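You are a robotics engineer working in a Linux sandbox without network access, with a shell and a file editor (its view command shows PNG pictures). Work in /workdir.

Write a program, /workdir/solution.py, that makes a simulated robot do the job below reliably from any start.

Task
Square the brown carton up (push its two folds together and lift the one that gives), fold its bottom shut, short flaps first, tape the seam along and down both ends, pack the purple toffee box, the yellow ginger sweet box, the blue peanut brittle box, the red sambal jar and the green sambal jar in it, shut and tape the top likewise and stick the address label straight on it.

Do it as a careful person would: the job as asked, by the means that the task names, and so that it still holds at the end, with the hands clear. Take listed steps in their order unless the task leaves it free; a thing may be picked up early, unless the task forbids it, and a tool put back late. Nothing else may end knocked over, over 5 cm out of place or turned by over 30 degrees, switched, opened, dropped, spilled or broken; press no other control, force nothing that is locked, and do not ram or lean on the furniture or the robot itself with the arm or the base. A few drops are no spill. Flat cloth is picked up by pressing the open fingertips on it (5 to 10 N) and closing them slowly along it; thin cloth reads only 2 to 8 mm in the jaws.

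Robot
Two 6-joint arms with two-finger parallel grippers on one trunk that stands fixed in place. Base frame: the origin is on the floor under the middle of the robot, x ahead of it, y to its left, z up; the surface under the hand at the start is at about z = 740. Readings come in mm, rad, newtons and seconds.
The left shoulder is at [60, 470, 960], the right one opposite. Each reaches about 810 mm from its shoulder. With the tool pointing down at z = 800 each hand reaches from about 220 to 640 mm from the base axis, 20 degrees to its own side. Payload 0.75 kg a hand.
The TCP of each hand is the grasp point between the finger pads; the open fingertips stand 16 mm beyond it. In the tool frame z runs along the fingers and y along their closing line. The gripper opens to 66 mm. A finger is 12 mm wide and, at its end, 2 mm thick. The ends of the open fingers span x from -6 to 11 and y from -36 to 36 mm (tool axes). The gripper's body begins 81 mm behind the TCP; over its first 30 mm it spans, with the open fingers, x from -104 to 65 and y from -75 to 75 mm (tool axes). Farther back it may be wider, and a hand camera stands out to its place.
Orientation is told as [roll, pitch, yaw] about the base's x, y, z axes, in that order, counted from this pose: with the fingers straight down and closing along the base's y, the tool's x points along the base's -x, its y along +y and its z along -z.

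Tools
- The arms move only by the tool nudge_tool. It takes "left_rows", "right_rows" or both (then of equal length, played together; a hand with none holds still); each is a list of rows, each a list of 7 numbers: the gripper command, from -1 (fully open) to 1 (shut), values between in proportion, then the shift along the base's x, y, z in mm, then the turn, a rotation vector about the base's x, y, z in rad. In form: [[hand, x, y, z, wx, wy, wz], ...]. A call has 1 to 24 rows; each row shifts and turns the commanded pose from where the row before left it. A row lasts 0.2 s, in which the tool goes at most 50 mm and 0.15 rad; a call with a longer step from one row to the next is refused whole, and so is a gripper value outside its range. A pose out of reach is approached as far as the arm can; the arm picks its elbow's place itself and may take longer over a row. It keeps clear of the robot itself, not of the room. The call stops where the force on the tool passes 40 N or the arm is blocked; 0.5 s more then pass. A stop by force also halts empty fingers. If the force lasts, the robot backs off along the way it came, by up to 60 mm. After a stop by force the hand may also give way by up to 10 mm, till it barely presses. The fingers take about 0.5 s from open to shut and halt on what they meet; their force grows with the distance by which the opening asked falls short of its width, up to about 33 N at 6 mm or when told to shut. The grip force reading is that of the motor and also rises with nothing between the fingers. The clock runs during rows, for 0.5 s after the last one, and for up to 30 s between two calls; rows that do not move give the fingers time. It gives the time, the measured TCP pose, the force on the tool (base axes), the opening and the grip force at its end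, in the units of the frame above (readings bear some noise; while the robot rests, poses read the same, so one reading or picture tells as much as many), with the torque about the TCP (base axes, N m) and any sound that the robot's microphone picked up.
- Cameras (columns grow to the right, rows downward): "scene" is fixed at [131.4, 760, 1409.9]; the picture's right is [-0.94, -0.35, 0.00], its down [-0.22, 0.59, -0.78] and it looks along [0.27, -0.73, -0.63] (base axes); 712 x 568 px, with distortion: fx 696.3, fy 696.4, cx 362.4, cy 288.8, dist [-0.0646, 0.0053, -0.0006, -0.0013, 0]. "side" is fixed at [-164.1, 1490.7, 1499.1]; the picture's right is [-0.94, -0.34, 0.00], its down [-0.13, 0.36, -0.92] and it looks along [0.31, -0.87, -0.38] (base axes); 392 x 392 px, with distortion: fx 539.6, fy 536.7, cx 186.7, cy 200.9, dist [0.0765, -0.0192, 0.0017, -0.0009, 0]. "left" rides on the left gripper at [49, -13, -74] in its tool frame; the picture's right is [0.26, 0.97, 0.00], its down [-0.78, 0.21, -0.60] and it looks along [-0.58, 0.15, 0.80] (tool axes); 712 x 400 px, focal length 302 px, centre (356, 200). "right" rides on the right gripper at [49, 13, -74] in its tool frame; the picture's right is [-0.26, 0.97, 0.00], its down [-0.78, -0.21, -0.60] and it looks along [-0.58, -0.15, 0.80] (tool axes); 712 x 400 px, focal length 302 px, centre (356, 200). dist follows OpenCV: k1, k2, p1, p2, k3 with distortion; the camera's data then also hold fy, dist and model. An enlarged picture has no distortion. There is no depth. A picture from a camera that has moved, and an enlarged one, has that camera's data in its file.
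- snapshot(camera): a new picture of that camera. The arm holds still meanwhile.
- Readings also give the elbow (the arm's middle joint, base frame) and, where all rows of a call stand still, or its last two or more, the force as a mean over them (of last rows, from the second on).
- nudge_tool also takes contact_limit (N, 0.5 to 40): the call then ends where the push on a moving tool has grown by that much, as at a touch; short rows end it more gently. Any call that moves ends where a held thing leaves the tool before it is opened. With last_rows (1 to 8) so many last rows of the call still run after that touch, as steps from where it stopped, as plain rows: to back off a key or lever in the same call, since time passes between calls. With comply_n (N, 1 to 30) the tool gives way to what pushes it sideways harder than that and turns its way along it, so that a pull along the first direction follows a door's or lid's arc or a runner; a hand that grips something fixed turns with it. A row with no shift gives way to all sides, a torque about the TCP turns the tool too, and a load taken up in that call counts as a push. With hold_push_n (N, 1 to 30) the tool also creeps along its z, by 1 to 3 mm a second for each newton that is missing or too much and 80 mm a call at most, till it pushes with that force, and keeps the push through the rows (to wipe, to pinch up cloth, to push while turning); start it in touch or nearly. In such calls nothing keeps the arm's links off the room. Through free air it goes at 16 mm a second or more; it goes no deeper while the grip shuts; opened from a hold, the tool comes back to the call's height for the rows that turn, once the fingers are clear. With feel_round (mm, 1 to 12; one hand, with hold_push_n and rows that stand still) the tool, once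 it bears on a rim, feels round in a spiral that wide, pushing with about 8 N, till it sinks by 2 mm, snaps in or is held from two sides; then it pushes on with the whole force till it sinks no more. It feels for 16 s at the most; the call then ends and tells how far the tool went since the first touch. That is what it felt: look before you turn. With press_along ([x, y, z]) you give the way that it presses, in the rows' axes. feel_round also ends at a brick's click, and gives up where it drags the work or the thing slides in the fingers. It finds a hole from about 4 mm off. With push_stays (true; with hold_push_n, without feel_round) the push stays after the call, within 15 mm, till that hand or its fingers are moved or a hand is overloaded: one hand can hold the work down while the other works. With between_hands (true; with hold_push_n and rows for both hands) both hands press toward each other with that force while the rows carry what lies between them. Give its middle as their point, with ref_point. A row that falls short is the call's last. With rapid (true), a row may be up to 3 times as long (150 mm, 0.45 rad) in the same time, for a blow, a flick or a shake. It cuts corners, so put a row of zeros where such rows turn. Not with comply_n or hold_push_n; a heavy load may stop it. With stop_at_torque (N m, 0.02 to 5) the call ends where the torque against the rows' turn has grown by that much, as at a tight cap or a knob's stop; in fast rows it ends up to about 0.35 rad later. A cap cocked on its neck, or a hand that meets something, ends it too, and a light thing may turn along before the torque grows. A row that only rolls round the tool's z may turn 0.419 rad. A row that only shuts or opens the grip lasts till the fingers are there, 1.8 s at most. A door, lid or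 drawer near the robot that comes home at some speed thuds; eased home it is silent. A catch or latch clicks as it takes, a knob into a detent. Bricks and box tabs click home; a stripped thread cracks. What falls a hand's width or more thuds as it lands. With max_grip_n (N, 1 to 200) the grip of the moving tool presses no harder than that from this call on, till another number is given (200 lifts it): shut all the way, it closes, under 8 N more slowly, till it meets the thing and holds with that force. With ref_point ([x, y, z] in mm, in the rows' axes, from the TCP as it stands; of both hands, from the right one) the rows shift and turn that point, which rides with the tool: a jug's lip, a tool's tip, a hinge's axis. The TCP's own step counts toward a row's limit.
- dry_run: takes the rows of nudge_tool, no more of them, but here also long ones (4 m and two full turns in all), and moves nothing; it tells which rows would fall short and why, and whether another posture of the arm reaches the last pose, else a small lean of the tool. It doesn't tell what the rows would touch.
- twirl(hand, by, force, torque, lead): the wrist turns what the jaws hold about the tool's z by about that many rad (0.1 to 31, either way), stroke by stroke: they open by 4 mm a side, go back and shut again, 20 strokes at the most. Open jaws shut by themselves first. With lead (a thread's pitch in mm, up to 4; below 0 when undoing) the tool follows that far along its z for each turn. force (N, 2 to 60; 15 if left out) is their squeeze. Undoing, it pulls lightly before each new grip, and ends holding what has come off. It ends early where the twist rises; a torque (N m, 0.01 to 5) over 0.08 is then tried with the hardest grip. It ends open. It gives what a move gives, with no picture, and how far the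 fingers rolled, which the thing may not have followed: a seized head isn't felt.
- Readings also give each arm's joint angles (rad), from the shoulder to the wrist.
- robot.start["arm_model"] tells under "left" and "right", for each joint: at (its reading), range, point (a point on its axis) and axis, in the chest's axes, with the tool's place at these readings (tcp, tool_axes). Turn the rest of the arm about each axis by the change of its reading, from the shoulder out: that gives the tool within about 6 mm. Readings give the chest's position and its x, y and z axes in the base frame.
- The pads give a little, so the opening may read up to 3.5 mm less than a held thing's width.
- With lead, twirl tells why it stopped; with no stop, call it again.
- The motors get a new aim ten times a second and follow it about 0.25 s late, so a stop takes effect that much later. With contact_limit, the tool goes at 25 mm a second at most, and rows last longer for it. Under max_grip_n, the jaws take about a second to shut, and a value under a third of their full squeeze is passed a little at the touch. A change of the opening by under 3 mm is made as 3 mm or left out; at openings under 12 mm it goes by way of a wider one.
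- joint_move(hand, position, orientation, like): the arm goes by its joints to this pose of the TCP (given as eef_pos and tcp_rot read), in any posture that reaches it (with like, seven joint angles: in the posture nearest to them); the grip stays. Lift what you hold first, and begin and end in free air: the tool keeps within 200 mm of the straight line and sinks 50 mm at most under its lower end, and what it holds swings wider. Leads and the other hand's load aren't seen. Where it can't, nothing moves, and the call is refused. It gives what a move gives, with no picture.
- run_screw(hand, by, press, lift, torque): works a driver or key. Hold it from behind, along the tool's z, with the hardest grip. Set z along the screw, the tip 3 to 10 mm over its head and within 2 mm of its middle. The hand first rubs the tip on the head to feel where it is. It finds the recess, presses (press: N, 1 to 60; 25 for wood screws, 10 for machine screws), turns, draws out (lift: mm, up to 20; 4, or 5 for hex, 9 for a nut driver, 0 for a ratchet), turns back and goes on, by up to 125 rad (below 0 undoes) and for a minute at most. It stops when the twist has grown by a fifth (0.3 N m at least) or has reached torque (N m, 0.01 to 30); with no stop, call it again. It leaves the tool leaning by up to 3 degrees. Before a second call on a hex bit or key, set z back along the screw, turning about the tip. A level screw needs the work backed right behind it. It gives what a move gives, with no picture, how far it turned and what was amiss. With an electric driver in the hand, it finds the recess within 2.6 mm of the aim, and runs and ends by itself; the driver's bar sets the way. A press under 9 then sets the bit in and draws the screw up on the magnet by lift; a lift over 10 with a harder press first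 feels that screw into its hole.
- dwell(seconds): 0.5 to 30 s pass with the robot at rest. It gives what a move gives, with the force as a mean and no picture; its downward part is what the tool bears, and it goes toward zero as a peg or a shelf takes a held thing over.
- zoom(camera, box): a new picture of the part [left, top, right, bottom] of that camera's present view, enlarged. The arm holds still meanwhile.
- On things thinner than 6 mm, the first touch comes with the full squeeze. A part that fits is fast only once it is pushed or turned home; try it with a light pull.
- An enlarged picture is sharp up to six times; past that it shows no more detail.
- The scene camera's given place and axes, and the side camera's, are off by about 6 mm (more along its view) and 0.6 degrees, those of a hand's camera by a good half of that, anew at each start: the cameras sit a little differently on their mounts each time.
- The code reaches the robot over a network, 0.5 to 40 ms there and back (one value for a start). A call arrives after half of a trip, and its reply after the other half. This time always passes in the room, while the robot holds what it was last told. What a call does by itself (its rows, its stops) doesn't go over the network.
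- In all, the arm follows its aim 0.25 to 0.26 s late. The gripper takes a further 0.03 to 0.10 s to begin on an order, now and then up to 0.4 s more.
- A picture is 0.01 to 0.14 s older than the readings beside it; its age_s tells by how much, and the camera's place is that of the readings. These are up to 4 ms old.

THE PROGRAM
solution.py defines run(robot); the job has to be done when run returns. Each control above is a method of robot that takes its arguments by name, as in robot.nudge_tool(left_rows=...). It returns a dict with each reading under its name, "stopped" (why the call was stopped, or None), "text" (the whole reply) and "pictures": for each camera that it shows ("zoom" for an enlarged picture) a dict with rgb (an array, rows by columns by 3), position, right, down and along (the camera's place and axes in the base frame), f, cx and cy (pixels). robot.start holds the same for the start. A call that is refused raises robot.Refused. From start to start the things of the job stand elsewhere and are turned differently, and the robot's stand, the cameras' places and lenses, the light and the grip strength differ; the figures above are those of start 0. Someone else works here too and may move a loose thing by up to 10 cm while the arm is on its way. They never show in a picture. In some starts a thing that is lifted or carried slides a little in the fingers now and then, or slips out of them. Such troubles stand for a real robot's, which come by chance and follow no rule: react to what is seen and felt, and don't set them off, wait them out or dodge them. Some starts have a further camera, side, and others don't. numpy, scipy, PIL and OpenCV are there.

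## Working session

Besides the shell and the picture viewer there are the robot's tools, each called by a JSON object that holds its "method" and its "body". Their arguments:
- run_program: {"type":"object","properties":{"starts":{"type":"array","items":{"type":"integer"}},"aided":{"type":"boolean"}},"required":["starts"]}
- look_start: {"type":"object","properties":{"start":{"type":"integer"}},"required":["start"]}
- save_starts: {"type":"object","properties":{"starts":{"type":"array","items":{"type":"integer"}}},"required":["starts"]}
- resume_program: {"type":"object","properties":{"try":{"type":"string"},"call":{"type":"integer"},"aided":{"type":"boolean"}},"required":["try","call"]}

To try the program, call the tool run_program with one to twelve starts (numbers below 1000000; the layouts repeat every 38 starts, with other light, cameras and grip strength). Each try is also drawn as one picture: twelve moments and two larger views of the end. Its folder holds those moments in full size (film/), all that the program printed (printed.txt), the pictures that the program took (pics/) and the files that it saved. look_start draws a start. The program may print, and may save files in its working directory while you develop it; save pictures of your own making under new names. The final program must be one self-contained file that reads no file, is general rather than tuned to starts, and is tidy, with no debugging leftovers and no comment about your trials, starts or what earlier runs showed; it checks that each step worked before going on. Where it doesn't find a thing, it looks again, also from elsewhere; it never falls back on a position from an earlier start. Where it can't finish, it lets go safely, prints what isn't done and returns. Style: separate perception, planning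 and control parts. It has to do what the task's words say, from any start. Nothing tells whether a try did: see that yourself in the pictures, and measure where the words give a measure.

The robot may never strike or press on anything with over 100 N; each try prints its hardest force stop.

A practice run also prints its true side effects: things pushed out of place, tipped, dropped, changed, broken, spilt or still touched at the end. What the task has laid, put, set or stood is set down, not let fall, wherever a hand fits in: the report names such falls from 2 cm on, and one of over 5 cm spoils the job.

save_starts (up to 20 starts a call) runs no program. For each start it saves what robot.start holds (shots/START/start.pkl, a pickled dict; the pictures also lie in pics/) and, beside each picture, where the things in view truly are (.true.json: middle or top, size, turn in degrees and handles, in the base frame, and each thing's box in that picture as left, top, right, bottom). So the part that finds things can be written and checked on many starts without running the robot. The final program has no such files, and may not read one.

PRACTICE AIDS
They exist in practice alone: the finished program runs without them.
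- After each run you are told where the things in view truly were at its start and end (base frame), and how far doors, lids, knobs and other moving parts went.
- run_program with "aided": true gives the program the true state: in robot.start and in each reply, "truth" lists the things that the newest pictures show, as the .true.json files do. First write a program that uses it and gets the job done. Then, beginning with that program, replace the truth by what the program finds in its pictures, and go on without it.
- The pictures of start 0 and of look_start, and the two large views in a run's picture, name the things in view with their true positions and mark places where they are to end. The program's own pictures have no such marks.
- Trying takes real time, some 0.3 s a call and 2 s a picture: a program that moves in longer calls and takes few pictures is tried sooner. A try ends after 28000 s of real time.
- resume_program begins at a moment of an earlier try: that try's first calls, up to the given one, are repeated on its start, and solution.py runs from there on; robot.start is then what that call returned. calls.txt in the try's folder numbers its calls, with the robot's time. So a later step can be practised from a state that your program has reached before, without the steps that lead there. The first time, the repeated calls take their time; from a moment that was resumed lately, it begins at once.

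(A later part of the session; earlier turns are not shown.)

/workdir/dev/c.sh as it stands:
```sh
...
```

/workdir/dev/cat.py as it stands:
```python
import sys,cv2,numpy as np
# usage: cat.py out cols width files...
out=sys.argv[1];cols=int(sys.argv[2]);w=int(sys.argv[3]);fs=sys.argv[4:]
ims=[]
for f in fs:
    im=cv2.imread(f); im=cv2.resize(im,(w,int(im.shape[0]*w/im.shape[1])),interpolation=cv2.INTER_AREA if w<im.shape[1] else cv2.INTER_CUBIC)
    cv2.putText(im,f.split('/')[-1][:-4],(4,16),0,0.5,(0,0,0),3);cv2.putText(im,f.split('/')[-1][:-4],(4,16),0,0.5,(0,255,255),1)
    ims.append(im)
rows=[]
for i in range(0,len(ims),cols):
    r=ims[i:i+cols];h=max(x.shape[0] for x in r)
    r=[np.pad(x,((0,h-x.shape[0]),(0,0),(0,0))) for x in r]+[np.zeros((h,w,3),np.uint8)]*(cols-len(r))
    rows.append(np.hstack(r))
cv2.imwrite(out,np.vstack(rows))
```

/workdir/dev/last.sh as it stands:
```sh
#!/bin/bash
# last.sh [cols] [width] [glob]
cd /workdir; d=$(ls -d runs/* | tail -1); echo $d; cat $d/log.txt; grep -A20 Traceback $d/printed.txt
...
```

{"method": "resume_program", "body": {"try": "041_start3", "call": 136, "aided": true}}

```text
start 3: the program ran to its end; ended at 341 s after 32 calls; force stops 0; side effects: paket back bottom is still touched; picture: runs/043_start3/film.png
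truly, at the start (base frame, mm): brown carton middle [414.0, -7.0, 742.0], turned -85.0 degrees; purple toffee box middle [335.0, 192.0, 756.0], turned -92.0 degrees; brown carton inside top [370.0, -11.0, 828.0], turned -85.0 degrees; yellow ginger sweet box middle [447.0, 317.0, 755.0], turned -151.0 degrees; blue peanut brittle box middle [524.0, 213.0, 757.0], turned 12.0 degrees; red sambal jar middle [260.0, 163.0, 770.0], turned -19.0 degrees; green sambal jar middle [258.0, 315.0, 770.0], turned 127.0 degrees; address label middle [623.0, -304.0, 815.0], turned -113.0 degrees; brown carton front bottom flap middle [321.0, -16.0, 742.0], turned to 0.0 degrees (shut 90.0, open 0.0); brown carton left bottom flap middle [321.0, 20.0, 749.0], turned to 0.0 degrees (shut 90.0, open 0.0); brown carton back bottom flap middle [337.0, -185.0, 752.0], turned to 0.0 degrees (shut 90.0, open 0.0); brown carton left wall middle [411.0, 28.0, 749.0], turned to 2.0 degrees (shut 90.0, open 0.0); brown carton back wall middle [430.0, -176.0, 752.0], turned to 178.0 degrees (shut 90.0, open 0.0); brown carton right bottom flap middle [344.0, -219.0, 745.0], turned to -0.0 degrees (shut 90.0, open 0.0); brown carton right wall middle [433.0, -211.0, 745.0], turned to 2.0 degrees (shut 90.0, open 0.0); brown carton front top flap middle [507.0, 2.0, 742.0], turned to 0.0 degrees (shut 90.0, open 0.0)
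truly, at the end (base frame, mm): brown carton middle [292.0, -112.0, 876.0], turned -42.0 degrees; purple toffee box middle [324.0, 254.0, 756.0], turned -82.0 degrees; brown carton inside top [351.0, -48.0, 921.0], turned -42.0 degrees; yellow ginger sweet box middle [447.0, 317.0, 755.0], turned -151.0 degrees; blue peanut brittle box middle [529.0, 245.0, 757.0], turned 3.0 degrees; red sambal jar middle [236.0, 169.0, 770.0], turned -17.0 degrees; green sambal jar middle [258.0, 315.0, 770.0], turned 127.0 degrees; address label middle [623.0, -304.0, 815.0], turned -113.0 degrees; brown carton left bottom flap middle [294.0, 2.0, 923.0], turned to 89.8 degrees (shut 90.0, open 0.0); brown carton back bottom flap middle [385.0, -20.0, 927.0], turned to 90.0 degrees (shut 90.0, open 0.0); brown carton left wall middle [263.0, 32.0, 876.0], turned to 87.7 degrees (shut 90.0, open 0.0); brown carton front bottom flap middle [313.0, -90.0, 958.0], turned to 43.9 degrees (shut 90.0, open 0.0); brown carton back wall middle [414.0, 12.0, 876.0], turned to 92.3 degrees (shut 90.0, open 0.0); brown carton right bottom flap middle [412.0, -102.0, 922.0], turned to 92.2 degrees (shut 90.0, open 0.0); brown carton left top flap middle [263.0, 31.0, 787.0], turned to 1.2 degrees (shut 90.0, open 0.0); brown carton back top flap middle [414.0, 12.0, 783.0], turned to 0.2 degrees (shut 90.0, open 0.0)
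truly, parts that move: brown carton front bottom flap turns from 90 (shut) to 0 (open) degrees: 0 at the start, -1.2 to 76.1 on the way, 43.9 at the end; brown carton left bottom flap turns from 90 (shut) to 0 (open) degrees: 0 at the start, 0 to 90.5 on the way, 89.8 at the end; brown carton back bottom flap turns from 90 (shut) to 0 (open) degrees: 0 at the start, -1.4 to 90.3 on the way, 90 at the end; brown carton left wall turns from 90 (shut) to 0 (open) degrees: 2 at the start, 2 to 88.2 on the way, 87.7 at the end; brown carton back wall turns from 90 (shut) to 0 (open) degrees: 178 at the start, 91.4 to 178 on the way, 92.3 at the end; brown carton right bottom flap turns from 90 (shut) to 0 (open) degrees: -0 at the start, -0 to 92.3 on the way, 92.2 at the end; brown carton right wall turns from 90 (shut) to 0 (open) degrees: 2 at the start, 2 to 88.6 on the way, 87.7 at the end; brown carton front top flap turns from 90 (shut) to 0 (open) degrees: 0 at the start, -0.2 to 8.4 on the way, 1.2 at the end
```

```bash
cd /workdir; bash dev/last.sh 4 340 '*[tm]' | cut -c1-200 ; bash dev/c.sh 5
```

```text
runs/043_start3
 t=315.8 | l p=[ 399.2    7.7 1010.5] dp=[18.3 13.4 18.3] dR=[-0.7 -1.8  2.5] F=[4.  6.  3.1] w=37.0/3 | r p=[328.7 -94.7 999.1] dp=[-10.5  -1.2  -5.1] dR=[-1.4  1.5  1. ] F=[-7.1 -7.5  2. ] w=37.3/4
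   carton [299.0, -99.0, 876.0] -48.0 90 wall 88 bot LRFB 88 92 12 15 top ?~ ?~ -0 2~
 t=318.2 | l p=[370.2 -12.5 991.8] dp=[28.6 17.5 14.3] dR=[-0.7 -1.6  3.6] F=[4.8 1.9 2.3] w=37.0/2 | r p=[349.3 -78.6 983.4] dp=[-4.8  4.1  1.9] dR=[0.4 0.3 0.6] F=[-1.5 -0.6  7.8] w=36.3/1
   carton [301.0, -97.0, 876.0] -48.0 90 wall 88 bot LRFB 89 92 51 52 top ?~ ?~ 6 2~
 t=320.2 | l p=[368.8 -15.6 978.3] dp=[30.9 17.  23.3] dR=[-1.5 -2.1  4. ] F=[6.5 5.5 5.8] w=33.7/0 | r p=[356.6 -75.1 982.4] dp=[-1.7  4.5 19.5] dR=[ 1.9 -0.9  0.3] F=[-4.7 -6.4 19.8] w=38.9/9
   carton [306.0, -93.0, 876.0] -48.0 90 wall 88~ bot LRFB 89 92 56 66 top ?~ ?~ 2 4
 t=322.7 | l p=[369.4 -13.9 948.1] dp=[53.3 30.3 16.1] dR=[-0.8 -2.4  6.3] F=[9.5 8.5 6.6] w=32.3/0 | r p=[353.1 -80.8 967.3] dp=[ 2.2  5.3 23.2] dR=[ 2.4 -1.7 -0.1] F=[-5.1 -8.6 23. ] w=35.6/0
   carton [300.0, -99.0, 876.0] -48.0 90 wall 88~ bot LRFB 90 92 76 90 top ?~ ?~ 8 -1
   carton [301.0, -95.0, 876.0] -46.0 90 wall 88~ bot LRFB 89 92 44 53 top 1 0~ 1~ 0
 t=340.9 | l p=[323.1  28.  945.6] dp=[ 0.6 -2.3 31.2] dR=[-2.5 -2.3 -0.6] F=[-2.7  3.4 14.1] w=65.7/0 | r p=[ 226.2 -183.2 1047.2] dp=[-0.5  1.9 -1.7] dR=[-0.1  0.3  0.3] F=[1.  0.3 0.8] w=36.0/0
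   carton [292.0, -112.0, 876.0] -42.0 90 wall 88 bot LRFB 90 92 44 90 top 1 0~ 1~ 0
164:338.8n 165:339.5n 166:340.2n 167:340.9n 168:340.9z 
```

View /workdir/dev/v.png

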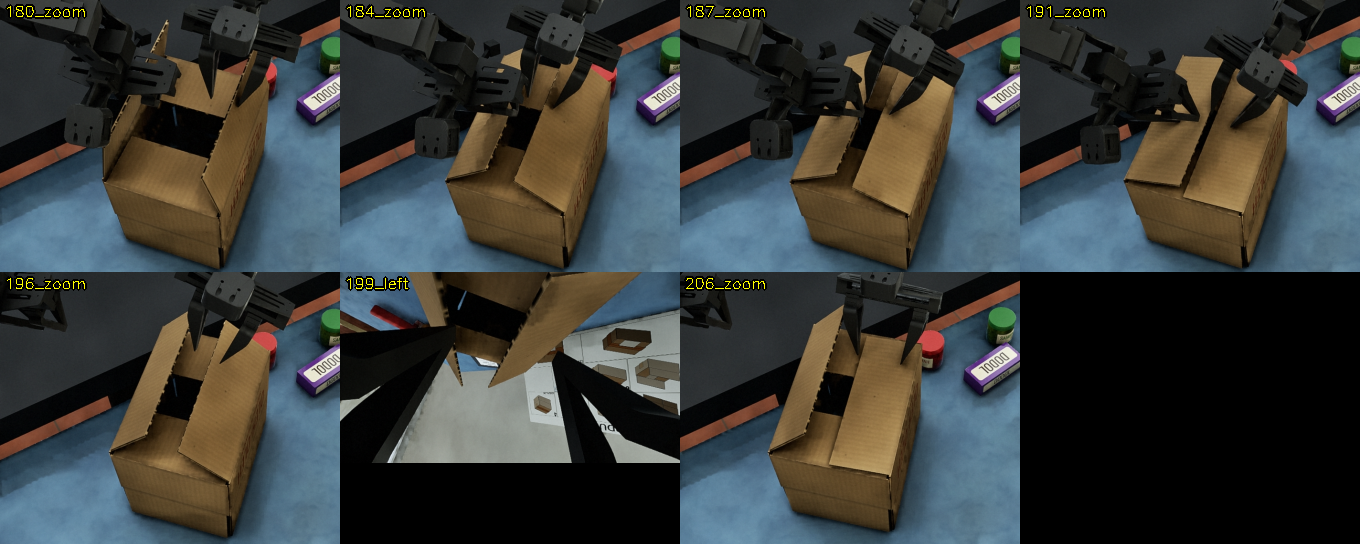

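```bash
cd /workdir; ls; ls dev runs | head -100; cat dev/lib.py
```

```text
dev
pics
runs
shots
solution.py
start0
dev:
__pycache__
c.sh
cat.py
fitk.py
l.sh
last.sh
lib.py
m0.png
m1.png
m2.png
m3.png
mont.py
steps.py
tab.py
v.png
v2.png

runs:
002_start1
004_start6
005_start7
006_start7
007_start0
008_start3
009_start3
010_start3
011_start3
012_start3
013_start3
014_start3
015_start3
016_start3
017_start3
018_start3
019_start3
020_start3
021_start29
022_start29
023_start29
024_start29
025_start25
026_start29
027_start29
028_start3
029_start3
030_start3
031_start3
032_start3
033_start3
034_start3
035_start3
036_start3
037_start3
038_start3
039_start3
040_start3
041_start3
042_start3
043_start3
import numpy as np, cv2, json, os
from scipy.spatial.transform import Rotation as Rot
np.set_printoptions(precision=1,suppress=True,linewidth=160)
R0=np.diag([-1.,1,-1])
def A(*a): return np.array(a,float)
def unit(v): v=np.asarray(v,float); return v/np.linalg.norm(v)
def rv(v): return Rot.from_rotvec(np.asarray(v,float)).as_matrix()
def logR(R): return Rot.from_matrix(R).as_rotvec()
def Rx(a): return rv([a,0,0])
def Ry(a): return rv([0,a,0])
def Rz(a): return rv([0,0,a])
D=np.pi/180
def rpy2R(r): return Rot.from_euler('xyz',r).as_matrix()@R0
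def R2rpy(R): return Rot.from_matrix(R@R0).as_euler('xyz')
def frame(z,y=None,x=None):
    z=unit(z)
    if y is not None:
        y=np.asarray(y,float); y=unit(y-z*(y@z)); x=np.cross(y,z)
    else:
        x=np.asarray(x,float); x=unit(x-z*(x@z)); y=np.cross(z,x)
    return np.column_stack([x,y,z])
SH={'left':A(60,470,960),'right':A(60,-470,960)}
SG={'left':-1,'right':1}
LU,LF,LT,OFF=305.9,300.,199.8,0.1965
LO=A(-3.054,-1.815,0.035,-3.054,-1.8326,-3.054);HI=A(3.054,1.2217,3.107,3.054,2.199,3.054)
def q6(q): q=np.asarray(q,float); return q[[0,1,3,4,5,6]] if len(q)==7 else q
def fk(h,q,full=False):
    q=q6(q);s=SG[h]
    R1=Rz(s*q[0]);R2=R1@Ry(q[1]);e=SH[h]+R2@Ry(OFF)@A(0,0,LU)
    R3=R2@Ry(q[2]);w=e+R3@A(0,0,LF)
    R4=R3@Rz(s*q[3]);R5=R4@Ry(q[4]);R6=R5@Rz(s*q[5])
    p=w+R6@A(0,0,LT)
    if full: return p,R6,e,w,(R1,R2,R3,R4,R5)
    return p,R6
def ik(h,p,R):
    s=SG[h];w=p-R[:,2]*LT-SH[h]
    az=np.arctan2(w[1],w[0]);r=np.hypot(w[0],w[1]);d=np.linalg.norm(w)
    if d>LU+LF-0.01 or d<20: return []
    a=np.arctan2(r,w[2])-np.arccos((LU**2+d*d-LF**2)/(2*LU*d))
    b=np.arctan2(r-LU*np.sin(a),w[2]-LU*np.cos(a))
    if b<a: b+=2*np.pi
    q1=a-OFF;q2=b-q1
    M=(Rz(az)@Ry(b)).T@R
    out=[]
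    for sg in (1,-1):
        q4=sg*np.arccos(np.clip(M[2,2],-1,1));q3=np.arctan2(sg*M[1,2],sg*M[0,2]);q5=np.arctan2(sg*M[2,1],-sg*M[2,0])
        out.append(A(s*az,q1,q2,s*q3,q4,s*q5))
    return out
def margin(q): return np.minimum(q-LO,HI-q).min()
class Bot:
    def __init__(s,robot,quiet=False):
        s.r=robot;s.last=robot.start;s.truth={};s.take(robot.start);s.quiet=quiet
        s.g={h:float(np.clip(1-2*s.w(h)/66,-1,1)) for h in SH}
        for h in SH:
            if s.last[h+'_finger_force']>3: s.g[h]=1.
        s.cmd={h:(s.p(h),s.R(h)) for h in SH}
        s.n=0;s.rec=[]
    def take(s,r):
        if 'left_eef_pos' in r: s.last=r
        for t in r.get('truth',[]): s.truth[t['name']]=t
        s.fresh={t['name'] for t in r.get('truth',[])}
        return r
    def p(s,h): return A(*s.last[h+'_eef_pos'])
    def R(s,h): return rpy2R(s.last[h+'_tcp_rot'])
    def q(s,h): return q6(s.last[h+'_joint angles'])
    def F(s,h): return A(*s.last[h+'_contact_force'])
    def w(s,h): return s.last[h+'_grip_width']
    def show(s,tag='',hs=SH):
        o=f"{tag} t={s.last['time']:.1f}"
        for h in hs:
            o+=f" | {h[0]} p={s.p(h)} dp={s.p(h)-s.cmd[h][0]} dR={logR(s.R(h)@s.cmd[h][1].T)/D} F={s.F(h)} w={s.w(h):.1f}/{s.last[h+'_finger_force']:.0f}"
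        extra=[l for l in s.last['text'].split('\n') if not l.startswith(('stops so far','time','left_','right_','chest','left joints','right joints'))]
        if extra: o+=' ## '+' / '.join(extra).replace('the force on the tool changed by as much as was asked; the commanded pose now lies on the row\'s line, as far along as the tool got','TOUCH').replace(' (the readings are from after the stop); the commanded pose is now the measured one','')
        print(o)
    def path(s,paths,step=25,astep=0.1,tag='',**kw):
        """paths: {hand:[(p,R,g)...]} equal length waypoint lists, absolute commanded poses"""
        n=len(next(iter(paths.values())));rows={h:[] for h in paths};cur=dict(s.cmd);poses={h:[] for h in paths}
        for i in range(n):
            k=1;seg={}
            for h in paths:
                w=paths[h][i];p=cur[h][0] if w[0] is None else np.asarray(w[0],float);R=cur[h][1] if w[1] is None else w[1]
                if len(w)>2 and w[2] is not None: s.g[h]=w[2]
                seg[h]=(p-cur[h][0],logR(R@cur[h][1].T),p,R)
                k=max(k,int(np.ceil(np.linalg.norm(seg[h][0])/step-1e-6)),int(np.ceil(np.linalg.norm(seg[h][1])/astep-1e-6)))
            for h in paths:
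                for j in range(k):
                    rows[h].append([float(s.g[h])]+list(seg[h][0]/k)+list(seg[h][1]/k))
                    poses[h].append((cur[h][0]+seg[h][0]*(j+1)/k,rv(seg[h][1]*(j+1)/k)@cur[h][1]))
                cur[h]=seg[h][2:]
        N=len(next(iter(rows.values())))
        for a in range(0,N,24):
            r=s.take(s.r.nudge_tool(**{h+'_rows':[[float(x) for x in y] for y in rows[h][a:a+24]] for h in rows},**kw))
            for h in rows:
                s.cmd[h]=poses[h][min(a+24,N)-1]
                if not kw and not r['stopped']: s.rec.append((h,s.cmd[h],s.q(h),s.F(h),A(*r[h+'_wrist_torque'])))
            if r['stopped']:
                if not s.quiet: s.show(tag,paths)
                for h in rows: s.cmd[h]=(s.p(h),s.R(h))
                return r
        if not s.quiet: s.show(tag,paths)
        return r
    def go(s,h,p=None,R=None,g=None,**kw): return s.path({h:[(p,R,g)]},**kw)
    def rel(s,h,d,R=None,g=None,**kw): return s.go(h,s.cmd[h][0]+np.asarray(d,float),R,g,**kw)
    def grip(s,h,g,**kw): return s.path({h:[(None,None,g)]*2},**kw)
    def jm(s,h,p,R,like=None):
        kw={}
        if like is not None: kw['like']=[float(x) for x in np.insert(like,2,0)]
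        r=s.take(s.r.joint_move(hand=h,position=[float(x) for x in p],orientation=[float(x) for x in R2rpy(R)],**kw));s.cmd[h]=(np.asarray(p,float),R)
        if not s.quiet: s.show('jm',[h])
        return r
    def snap(s,c):
        r=s.take(s.r.snapshot(camera=c));return r['pictures'][c]
    def zoom(s,c,box):
        r=s.take(s.r.zoom(camera=c,box=[float(b) for b in box]));return r['pictures']['zoom']
    def zoom_at(s,c,P,half,cam):
        u=project(cam,[P])[0];d=(np.asarray(P)-cam['position'])@cam['along'];k=half*cam['f']/d
        H,W=cam['rgb'].shape[:2];kx=min(k*W/H,W/2);k=min(k,H/2)
        x=np.clip(u[0],kx,W-kx);y=np.clip(u[1],k,H-k)
        return s.zoom(c,[x-kx,y-k,x+kx,y+k])
    def carton(s):
        T=s.truth;c=T['brown carton']
        g=lambda n:(f"{T['brown carton '+n]['now']:.0f}" if 'brown carton '+n in T else '?')+('' if 'brown carton '+n in s.fresh else '~')
        print('   carton',c['centre'],c['yaw'],c['tilt'],'wall',g('left wall'),'bot LRFB',*[g(a+' bottom flap') for a in ('left','right','front','back')],'top',*[g(a+' top flap') for a in ('left','right','front','back')])
def project(c,P):
    P=np.asarray(P,float)-c['position'];x=P@c['right'];y=P@c['down'];z=P@c['along'];x=x/z;y=y/z
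    if c.get('dist') is not None:
        k1,k2,p1,p2,k3=c['dist'];r2=x*x+y*y;k=1+k1*r2+k2*r2*r2+k3*r2**3
        x,y=x*k+2*p1*x*y+p2*(r2+2*x*x),y*k+p1*(r2+2*y*y)+2*p2*x*y
    return np.stack([c['cx']+c['f']*x,c['cy']+c.get('fy',c['f'])*y],-1)
def rays(c,uv):
    uv=np.asarray(uv,float).reshape(-1,2);K=np.array([[c['f'],0,c['cx']],[0,c.get('fy',c['f']),c['cy']],[0,0,1]])
    xy=cv2.undistortPoints(uv[:,None],K,np.asarray(c['dist'],float) if c.get('dist') is not None else None)[:,0]
    return xy[:,:1]*c['right']+xy[:,1:]*c['down']+c['along']
def onplane(c,uv,z):
    d=rays(c,uv);return c['position']+d*((z-c['position'][2])/d[:,2])[:,None]
def loadpic(f):
    c={k:(np.array(v) if isinstance(v,list) else v) for k,v in json.load(open(f[:-4]+'.json')).items()};c['rgb']=cv2.imread(f)[:,:,::-1].copy();return c
CAMP={'left':A(49,-13,-74),'right':A(49,13,-74)}
def _cr(r,a):
    a=unit(a);r=A(*r);r=unit(r-a*(r@a));return np.column_stack([r,np.cross(a,r),a])
CAMR={'left':_cr([0.258,0.966,0],[-0.577,0.153,0.802]),'right':_cr([-0.258,0.966,0],[-0.577,-0.153,0.802])}
def look_pose(h,target,R,dist,px=(356,110)):
    d=R@CAMR[h]@unit([(px[0]-356)/301.5,(px[1]-200)/301.5,1])
    return np.asarray(target,float)-d*dist-R@CAMP[h]
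import sys
def logto(name='log.txt'):
    sys.stdout=open(name,'w',buffering=1)
def jac(h,q):
    p,R,e,w,Rs=fk(h,q,True);s=SG[h]
    ax=[A(0,0,s),Rs[0][:,1],Rs[0][:,1],s*Rs[2][:,2],Rs[3][:,1],s*R[:,2]];pt=[SH[h],SH[h],e,w,w,w]
    return np.array([np.r_[np.cross(a,p-o)/1000,a] for a,o in zip(ax,pt)]).T
def settle(b,T,n=3,tol=1.5,**kw):
    """T: {hand:(p,R)}; moves there and trims the command until the reading matches"""
    b.path({h:[T[h]] for h in T},**kw)
    for i in range(n):
        P={}
        for h,(p,R) in T.items():
            e=p-b.p(h);a=logR(R@b.R(h).T)
            if np.linalg.norm(e)>tol or np.linalg.norm(a)>.02: P[h]=[(b.cmd[h][0]+e*.9,rv(a*.8)@b.cmd[h][1])]
        if not P: break
        b.path(P,**kw)
def tip2tcp(p,R): return np.asarray(p,float)-R[:,2]*16
Z=A(0,0,1)
def rectify(c,O,ex,ey,xr,yr,res=1.):
    xs=np.arange(xr[0],xr[1],res);ys=np.arange(yr[1],yr[0],-res)
    P=np.asarray(O)+xs[None,:,None]*ex+ys[:,None,None]*ey
    uv=project(c,P.reshape(-1,3)).reshape(len(ys),len(xs),2).astype(np.float32)
    return cv2.remap(c['rgb'],uv[...,0],uv[...,1],cv2.INTER_LINEAR)
def grid(im,xr,yr,res,step=20):
    im=im.copy()
    for x in range(int(np.ceil(xr[0]/step))*step,int(xr[1]),step):
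        i=int((x-xr[0])/res);im[::4,i]=255;cv2.putText(im,str(x),(i+2,12),0,.4,(255,255,0),1)
    for y in range(int(np.ceil(yr[0]/step))*step,int(yr[1]),step):
        i=min(int((yr[1]-y)/res),len(im)-1);im[i,::4]=255;cv2.putText(im,str(y),(2,i-2),0,.4,(255,255,0),1)
    return im
def tr(b,n):
    t=b.truth.get(n)
    print('   ',n,'' if n in b.fresh else '(stale)',{k:v for k,v in t.items() if k not in('name',)} if t else None)
def about(b,h,P,w,**kw):
    """turn the commanded pose about world point P"""
    n=max(1,int(np.ceil(np.linalg.norm(w)/.05)));p,R=b.cmd[h]
    return b.path({h:[(P+rv(w*k/n)@(p-P),rv(w*k/n)@R) for k in range(1,n+1)]},**kw)
def best_q(h,p,R,near=None):
    S=[q for q in ik(h,p,R)]
    if not S: return None,-9
    if near is None: q=max(S,key=margin)
    else: q=min(S,key=lambda q:np.abs(q-near).sum())
    return q,margin(q)
def path_margin(h,poses):
    """for each wrist branch the least joint margin along the poses"""
    out=[]
    for br in (0,1):
        m=9;prev=None;q0=None
        for p,R in poses:
            S=ik(h,p,R)
            if not S: m=-9;break
            q=S[br]
            if prev is not None: q=prev+(q-prev+np.pi)%(2*np.pi)-np.pi
            else: q0=q
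            prev=q;m=min(m,margin(q))
        out.append((round(m,2),q0))
    return out
def pick_branch(h,poses):
    return max(path_margin(h,poses),key=lambda t:t[0])
def allc(b):
    for n,t in b.truth.items():
        if n.startswith('brown') and n in b.fresh: print('      ',n[13:],t.get('centre',t.get('top')),t.get('now',''),t.get('axis',''))
def jgo(b,T,**kw):
    """T {hand:(p,R)}: straight line for the wrist centre, wrist joints interpolated (branch 0)"""
    P={}
    for h,(p,R) in T.items():
        q0=best_q(h,*b.cmd[h],near=b.q(h))[0]
        if q0 is None: q0=b.q(h)
        q1=ik(h,p,R)[0 if q0[4]>0 else 1]
        if margin(q1)<0: print('!!margin',h,q1)
        P[h]=(q0,q1,b.cmd[h][0],p)
    n=max(int(np.abs(q1-q0).max()/.1)+1 for q0,q1,_,_ in P.values());W={}
    for h,(q0,q1,p0,p1) in P.items():
        W[h]=[(p0+(p1-p0)*a,fk(h,q0+(q1-q0)*a)[1]) for a in np.linspace(0,1,n+1)[1:]]
    return b.path(W,**{**dict(step=45,astep=.14),**kw})
def boot(robot):
    logto()
    if 'left_eef_pos' not in robot.start: robot.start=robot.dwell(seconds=.5)
    return Bot(robot)
def press(b,hs,d,N,n=8,**kw):
    hs=[hs] if isinstance(hs,str) else hs
    r=b.path({h:[(None,None)]*n for h in hs},hold_push_n=N,press_along=[float(x) for x in unit(d)],**kw)
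    for h in hs: b.cmd[h]=(b.p(h),b.cmd[h][1])
    return r

def land(b,h,N=9):
    """down in plain steps until the table bears N; returns the read height"""
    for i in range(25):
        b.rel(h,-Z*(4 if b.F(h)[2]<3 else 2))
        if b.F(h)[2]>N: return b.p(h)[2]
def toz(b,h,z):
    for i in range(8):
        e=z-b.p(h)[2]
        if abs(e)<.7: break
        b.rel(h,Z*np.clip(e*1.3,-4,4))
def box_true(b,up=False):
    """centre, seam direction (front wall's u), normal toward the back wall"""
    T=b.truth;c=T['brown carton'];s=Rz(c['yaw']*D)@A(1,0,0);F=A(*c['centre'])
    n=np.cross(Z,s)*(-1 if up else 1)
    w=T.get('brown carton left wall',T.get('brown carton right wall',{'now':90}))['now'];d=n*np.sin(w*D)+s*np.cos(w*D)
    return F+n*1.85+85*d,s,n,w
def track(b,P,gain=.8,fmax=16,every=1,bias=None,**kw):
    """P {hand:[(p,R)..]}: follows the poses with the readings"""
    bias={h:np.zeros(3) for h in P} if bias is None else bias;n=len(next(iter(P.values())))
    for i in range(0,n,every):
        r=b.path({h:[(p+bias[h],R) for p,R in P[h][i:i+every]] for h in P},**kw)
        if r['stopped']: return None
        for h in P:
            e=(P[h][min(i+every,n)-1][0]-b.p(h))*gain;F=b.F(h);f=np.linalg.norm(F)
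            if f>fmax:
                d=F/f;e-=d*min(0,e@d);e+=d*(f-fmax)*.5
            bias[h]=bias[h]+e
    return bias
```

```bash
cd /workdir; cat runs/043_start3/solution.py; bash dev/c.sh 25 runs/043_start3; cat dev/l.sh dev/last.sh dev/c.sh
```

```text
import sys;sys.path.insert(0,'/workdir/dev')
from lib import *
def run(robot):
    b=boot(robot);cam=b.snap('scene');off={'left':A(12,12,0),'right':A(0,0,-6)}
    M,s,n,w=box_true(b);sd={'left':1,'right':-1}
    def fp(h,a):
        o=n*sd[h];H=M+o*85+Z*50.5+s*(-10 if h=='left' else 10)+off[h]
        r=66;lo=np.interp(a,(0,40,90),(0,12,30));ls=-25 if h=='left' else 20
        z=-unit(Z+o*np.tan(lo*D)+s*np.tan(ls*D))
        R=frame(z,y=n);sg=np.sign(R[:,1]@o)
        t=H+r*(Z*np.cos(a*D)-o*np.sin(a*D))+3.7*(o*np.cos(a*D)+Z*np.sin(a*D))
        return t-R@A(2,18*sg,16),R
    b.g={h:-.09 for h in SH};b.quiet=True;bias=None
    b.path({h:[fp(h,-8)] for h in SH})
    for As in ((0,8,16,24),(32,41,50),(60,70),(80,88,92)):
        bias=track(b,{h:[fp(h,a) for a in As] for h in SH},bias=bias);b.show()
        b.zoom_at('scene',M+Z*50,200,cam);b.carton()
    b.take(robot.dwell(seconds=8))
    b.path({h:[fp(h,70),fp(h,50),(fp(h,50)[0]+Z*45+n*sd[h]*10,None)] for h in SH})
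    b.rel('right',Z*20-n*150,step=45);b.zoom_at('scene',M+Z*50,200,cam);b.carton()
    M,s,n,w=box_true(b);h='left';R=frame(-unit(Z-s*.6),y=n);T=M-s*70+Z*54+off[h]-R@A(2,0,16)
    b.g[h]=-1;settle(b,{h:(T+Z*60,R)},n=1);b.snap(h)
    track(b,{h:[(T+Z*z,R) for z in (40,25,12,4,0,-3)]},fmax=18);b.show();b.zoom_at('scene',M+Z*50,200,cam);b.carton()
144:316.5n 145:317.2n 146:318.2n 147:318.3z 148:319.0n 149:320.2n 150:320.2z 151:321.2n 152:321.9n 153:322.7n 154:322.7z 155:331.2d 156:333.2n 157:334.5n 158:334.5z 159:335.7n 160:336.5n 161:336.5s 162:337.3n 163:338.0n 164:338.8n 165:339.5n 166:340.2n 167:340.9n 168:340.9z 
cd /workdir; d=$(ls -d runs/* | tail -1); cat $d/log.txt | cut -c1-${1:-220}; grep -A20 Traceback $d/printed.txt|tail -8; tail -1 $d/calls.txt
#!/bin/bash
# last.sh [cols] [width] [glob]
cd /workdir; d=$(ls -d runs/* | tail -1); echo $d; cat $d/log.txt; grep -A20 Traceback $d/printed.txt
rm -f dev/v.png; f=$(ls $d/pics/${3:-*}.png 2>/dev/null| grep -v '/000_'); [ -n "$f" ] && python3 dev/cat.py dev/v.png ${1:-3} ${2:-500} $f; true
cd /workdir; d=${2:-$(ls -d runs/* | tail -1)}; tail -${1:-30} $d/calls.txt | awk '{printf "%s:%s%s ",$1,$2,substr($4,1,1)}'; echo
```

View /workdir/start0/pics/000_scene.png

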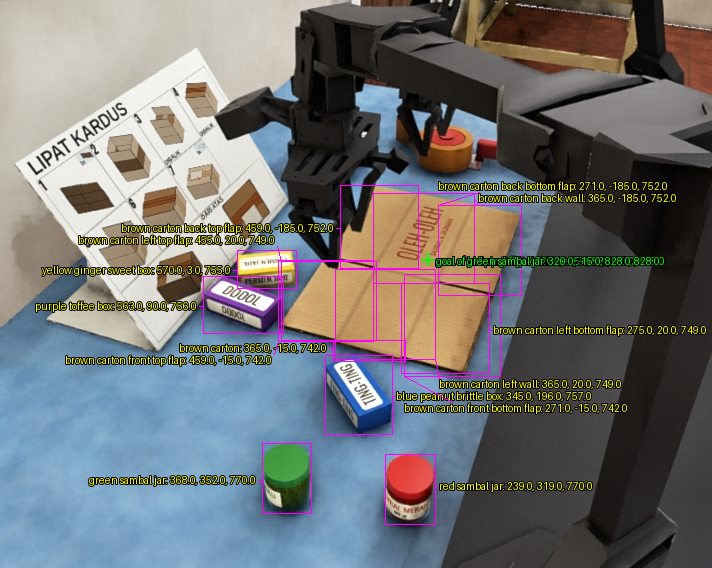

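```bash
cd /workdir; cat runs/043_start3/log.txt | cut -c1-250; cat runs/011_start3/solution.py; ls runs/043_start3/pics | tail -12; cat runs/011_start3/log.txt | cut -c1-200 | tail -20
```

```text
 t=315.8 | l p=[ 399.2    7.7 1010.5] dp=[18.3 13.4 18.3] dR=[-0.7 -1.8  2.5] F=[4.  6.  3.1] w=37.0/3 | r p=[328.7 -94.7 999.1] dp=[-10.5  -1.2  -5.1] dR=[-1.4  1.5  1. ] F=[-7.1 -7.5  2. ] w=37.3/4
   carton [299.0, -99.0, 876.0] -48.0 90 wall 88 bot LRFB 88 92 12 15 top ?~ ?~ -0 2~
 t=318.2 | l p=[370.2 -12.5 991.8] dp=[28.6 17.5 14.3] dR=[-0.7 -1.6  3.6] F=[4.8 1.9 2.3] w=37.0/2 | r p=[349.3 -78.6 983.4] dp=[-4.8  4.1  1.9] dR=[0.4 0.3 0.6] F=[-1.5 -0.6  7.8] w=36.3/1
   carton [301.0, -97.0, 876.0] -48.0 90 wall 88 bot LRFB 89 92 51 52 top ?~ ?~ 6 2~
 t=320.2 | l p=[368.8 -15.6 978.3] dp=[30.9 17.  23.3] dR=[-1.5 -2.1  4. ] F=[6.5 5.5 5.8] w=33.7/0 | r p=[356.6 -75.1 982.4] dp=[-1.7  4.5 19.5] dR=[ 1.9 -0.9  0.3] F=[-4.7 -6.4 19.8] w=38.9/9
   carton [306.0, -93.0, 876.0] -48.0 90 wall 88~ bot LRFB 89 92 56 66 top ?~ ?~ 2 4
 t=322.7 | l p=[369.4 -13.9 948.1] dp=[53.3 30.3 16.1] dR=[-0.8 -2.4  6.3] F=[9.5 8.5 6.6] w=32.3/0 | r p=[353.1 -80.8 967.3] dp=[ 2.2  5.3 23.2] dR=[ 2.4 -1.7 -0.1] F=[-5.1 -8.6 23. ] w=35.6/0
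   carton [300.0, -99.0, 876.0] -48.0 90 wall 88~ bot LRFB 90 92 76 90 top ?~ ?~ 8 -1
   carton [301.0, -95.0, 876.0] -46.0 90 wall 88~ bot LRFB 89 92 44 53 top 1 0~ 1~ 0
 t=340.9 | l p=[323.1  28.  945.6] dp=[ 0.6 -2.3 31.2] dR=[-2.5 -2.3 -0.6] F=[-2.7  3.4 14.1] w=65.7/0 | r p=[ 226.2 -183.2 1047.2] dp=[-0.5  1.9 -1.7] dR=[-0.1  0.3  0.3] F=[1.  0.3 0.8] w=36.0/0
   carton [292.0, -112.0, 876.0] -42.0 90 wall 88 bot LRFB 90 92 44 90 top 1 0~ 1~ 0
import sys;sys.path.insert(0,'/workdir/dev')
from lib import *
def run(robot):
    logto()
    b=Bot(robot);cam=robot.start['pictures']['scene'];h='right'
    b.path({'left':[(A(300,350,1050),R0)],h:[(A(330,-440,1000),Ry(10*D)@R0)]});b.snap('right')
    g=b.truth['red tape gun'];G=A(*g['centre']);gx=Rz(g['yaw']*D)@A(1,0,0);gy=np.cross(Z,gx)
    be=30*D
    R=frame(-Z*np.cos(be)+gx*np.sin(be),y=gy);P=G-gx*50-gy*17
    settle(b,{h:(P-R[:,2]*80,R)},n=1);b.snap(h)
    settle(b,{h:(P,R)},n=2);b.snap(h)
    b.grip(h,1);b.snap(h);b.zoom_at('scene',G,160,cam);tr(b,'red tape gun')
    b.rel(h,Z*120,step=10);b.take(robot.dwell(seconds=2));b.show();b.snap(h);b.zoom_at('scene',G+Z*100,160,cam);tr(b,'red tape gun')
    RG=np.column_stack([gx,gy,Z]);T=RG.T@R
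    RU=np.column_stack([-Z,A(1,0,0),A(0,-1,0)])
    b.rel(h,Z*100)
    b.go(h,A(450,-200,1050),RU@T,astep=.07);b.snap(h);b.snap('scene');tr(b,'red tape gun');print(b.q(h)/D)
184_zoom.json
184_zoom.png
187_zoom.json
187_zoom.png
191_zoom.json
191_zoom.png
196_zoom.json
196_zoom.png
199_left.json
199_left.png
206_zoom.json
206_zoom.png
 t=3.6 | l p=[ 302.8  346.9 1053.1] dp=[ 2.8 -3.1  3.1] dR=[-0.3 -0.4  0.3] F=[ 1.1 -1.3  0.6] w=66.0/0 | r p=[ 331.6 -436.5 1005.6] dp=[1.6 3.5 5.6] dR=[ 1.   0.1 -0.4] F=[ 2.5 -0.4  0.3] w=66.0/0
 t=5.8 | r p=[ 371.2 -528.6  849.4] dp=[ 0.4  2.3 11.1] dR=[ 0.7 -0.5  1.5] F=[1.  0.5 1. ] w=66.0/0
 t=6.6 | r p=[ 370.5 -532.2  838.9] dp=[ 0.1  0.7 10.6] dR=[ 1.4 -0.6  0.7] F=[-0.3  0.3  1.6] w=66.0/0
 t=7.7 | r p=[ 403.8 -524.4  776.5] dp=[-6.5  0.2  7.5] dR=[1.  0.5 0.4] F=[-0.8  0.   1.5] w=66.0/0
 t=8.4 | r p=[ 410.4 -523.7  769.7] dp=[-5.7  1.1  7.5] dR=[1.3 0.4 0.2] F=[-0.9 -0.5  1.6] w=66.0/0
 t=10.2 | r p=[ 411.6 -524.9  769.6] dp=[-4.5 -0.1  7.4] dR=[ 1.3  0.1 -0.2] F=[-2.7 -1.   5. ] w=22.4/26
    red tape gun  {'centre': [453.0, -488.0, 769.0], 'size': [307.0, 125.0, 58.0], 'yaw': 10.0, 'tilt': 0, 'foot_top_z': [740.0, 798.0], 'handles': [[364.0, -522.0, 769.0]]}
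 t=13.2 | r p=[ 406.6 -522.1  876.1] dp=[-9.5  2.7 -6.1] dR=[1.5 2.2 0.6] F=[-0.5  0.3 -6.2] w=21.8/26
 t=15.7 | l p=[ 301.6  347.9 1052.4] dp=[ 1.6 -2.1  2.4] dR=[-0.3 -0.2  0.4] F=[ 1.7 -0.8  0.2] w=66.0/0 | r p=[ 406.9 -522.2  876.7] dp=[-9.2  2.6 -5.5] dR=[1.4 2.2 0.7] F=[-0.3  0.3 -5.5] w=21.8/26
    red tape gun  {'centre': [451.0, -489.0, 864.0], 'size': [307.0, 125.0, 58.0], 'yaw': 13.0, 'tilt': 13, 'foot_top_z': [800.0, 929.0], 'handles': [[366.0, -526.0, 885.0]]}
 t=17.1 | r p=[ 410.1 -523.6  973.2] dp=[-6.   1.2 -9. ] dR=[1.4 2.4 0.6] F=[-0.5 -0.1 -5.8] w=21.8/26
 t=24.6 | r p=[ 452.7 -202.4 1049.6] dp=[ 2.7 -2.4 -0.4] dR=[-2.1  0.2 -0.6] F=[ 0.2 -0.9 -3.4] w=21.8/26
    red tape gun  {'centre': [465.0, -195.0, 985.0], 'size': [307.0, 125.0, 58.0], 'yaw': 71.0, 'tilt': 94, 'foot_top_z': [828.0, 1142.0], 'handles': [[445.0, -202.0, 1078.0]]}
[14.1 11.1 95.8 61.5 68.9 82.9]
```

```bash
cd /workdir; ls runs/011_start3/pics/*.png runs/012_start3/pics/*.png runs/013_start3/pics/*.png; cat runs/012_start3/solution.py; cat dev/cat.py
```

```text
runs/011_start3/pics/000_left.png
runs/011_start3/pics/000_right.png
runs/011_start3/pics/000_scene.png
runs/011_start3/pics/000_side.png
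runs/011_start3/pics/002_right.png
runs/011_start3/pics/006_right.png
runs/011_start3/pics/009_right.png
runs/011_start3/pics/011_right.png
runs/011_start3/pics/012_zoom.png
runs/011_start3/pics/016_right.png
runs/011_start3/pics/017_zoom.png
runs/011_start3/pics/022_right.png
runs/011_start3/pics/023_scene.png
runs/012_start3/pics/024_scene.png
runs/012_start3/pics/025_scene.png
runs/012_start3/pics/030_zoom.png
runs/012_start3/pics/031_left.png
runs/012_start3/pics/034_zoom.png
runs/012_start3/pics/035_left.png
runs/012_start3/pics/038_zoom.png
runs/012_start3/pics/039_left.png
runs/012_start3/pics/041_zoom.png
runs/012_start3/pics/042_left.png
runs/013_start3/pics/025_scene.png
runs/013_start3/pics/039_zoom.png
runs/013_start3/pics/043_zoom.png
import sys;sys.path.insert(0,'/workdir/dev')
from lib import *
def run(robot):
    logto()
    b=Bot(robot);h='right';cam=b.snap('scene');b.g[h]=1
    def pic(): b.zoom_at('scene',A(420,-185,790),150,cam);tr(b,'red tape gun');b.carton()
    # left hand looks from the side
    R=frame(A(0,-1,-.45),x=-Z)
    b.go('left',A(400,60,900),Rz(0)@frame(A(0,-1,-1.6),x=A(0,1,0)))
    b.rel(h,A(70,0,-60))
    b.rel(h,A(0,0,-60),contact_limit=5);pic();b.snap('left')
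    b.rel(h,A(0,0,-4))
    b.rel(h,A(-60,0,0),step=8);pic();b.snap('left')
    b.rel(h,A(-60,0,0),step=8);pic();b.snap('left')
    b.rel(h,A(-40,0,40),step=8);pic();b.snap('left')
    print([n for n in b.truth])
import sys,cv2,numpy as np
# usage: cat.py out cols width files...
out=sys.argv[1];cols=int(sys.argv[2]);w=int(sys.argv[3]);fs=sys.argv[4:]
ims=[]
for f in fs:
    im=cv2.imread(f); im=cv2.resize(im,(w,int(im.shape[0]*w/im.shape[1])),interpolation=cv2.INTER_AREA if w<im.shape[1] else cv2.INTER_CUBIC)
    cv2.putText(im,f.split('/')[-1][:-4],(4,16),0,0.5,(0,0,0),3);cv2.putText(im,f.split('/')[-1][:-4],(4,16),0,0.5,(0,255,255),1)
    ims.append(im)
rows=[]
for i in range(0,len(ims),cols):
    r=ims[i:i+cols];h=max(x.shape[0] for x in r)
    r=[np.pad(x,((0,h-x.shape[0]),(0,0),(0,0))) for x in r]+[np.zeros((h,w,3),np.uint8)]*(cols-len(r))
    rows.append(np.hstack(r))
cv2.imwrite(out,np.vstack(rows))
```

```bash
cd /workdir; python3 dev/cat.py dev/v.png 2 640 runs/011_start3/pics/002_right.png runs/011_start3/pics/017_zoom.png runs/012_start3/pics/030_zoom.png runs/012_start3/pics/034_zoom.png
```

```text
(no output)
```

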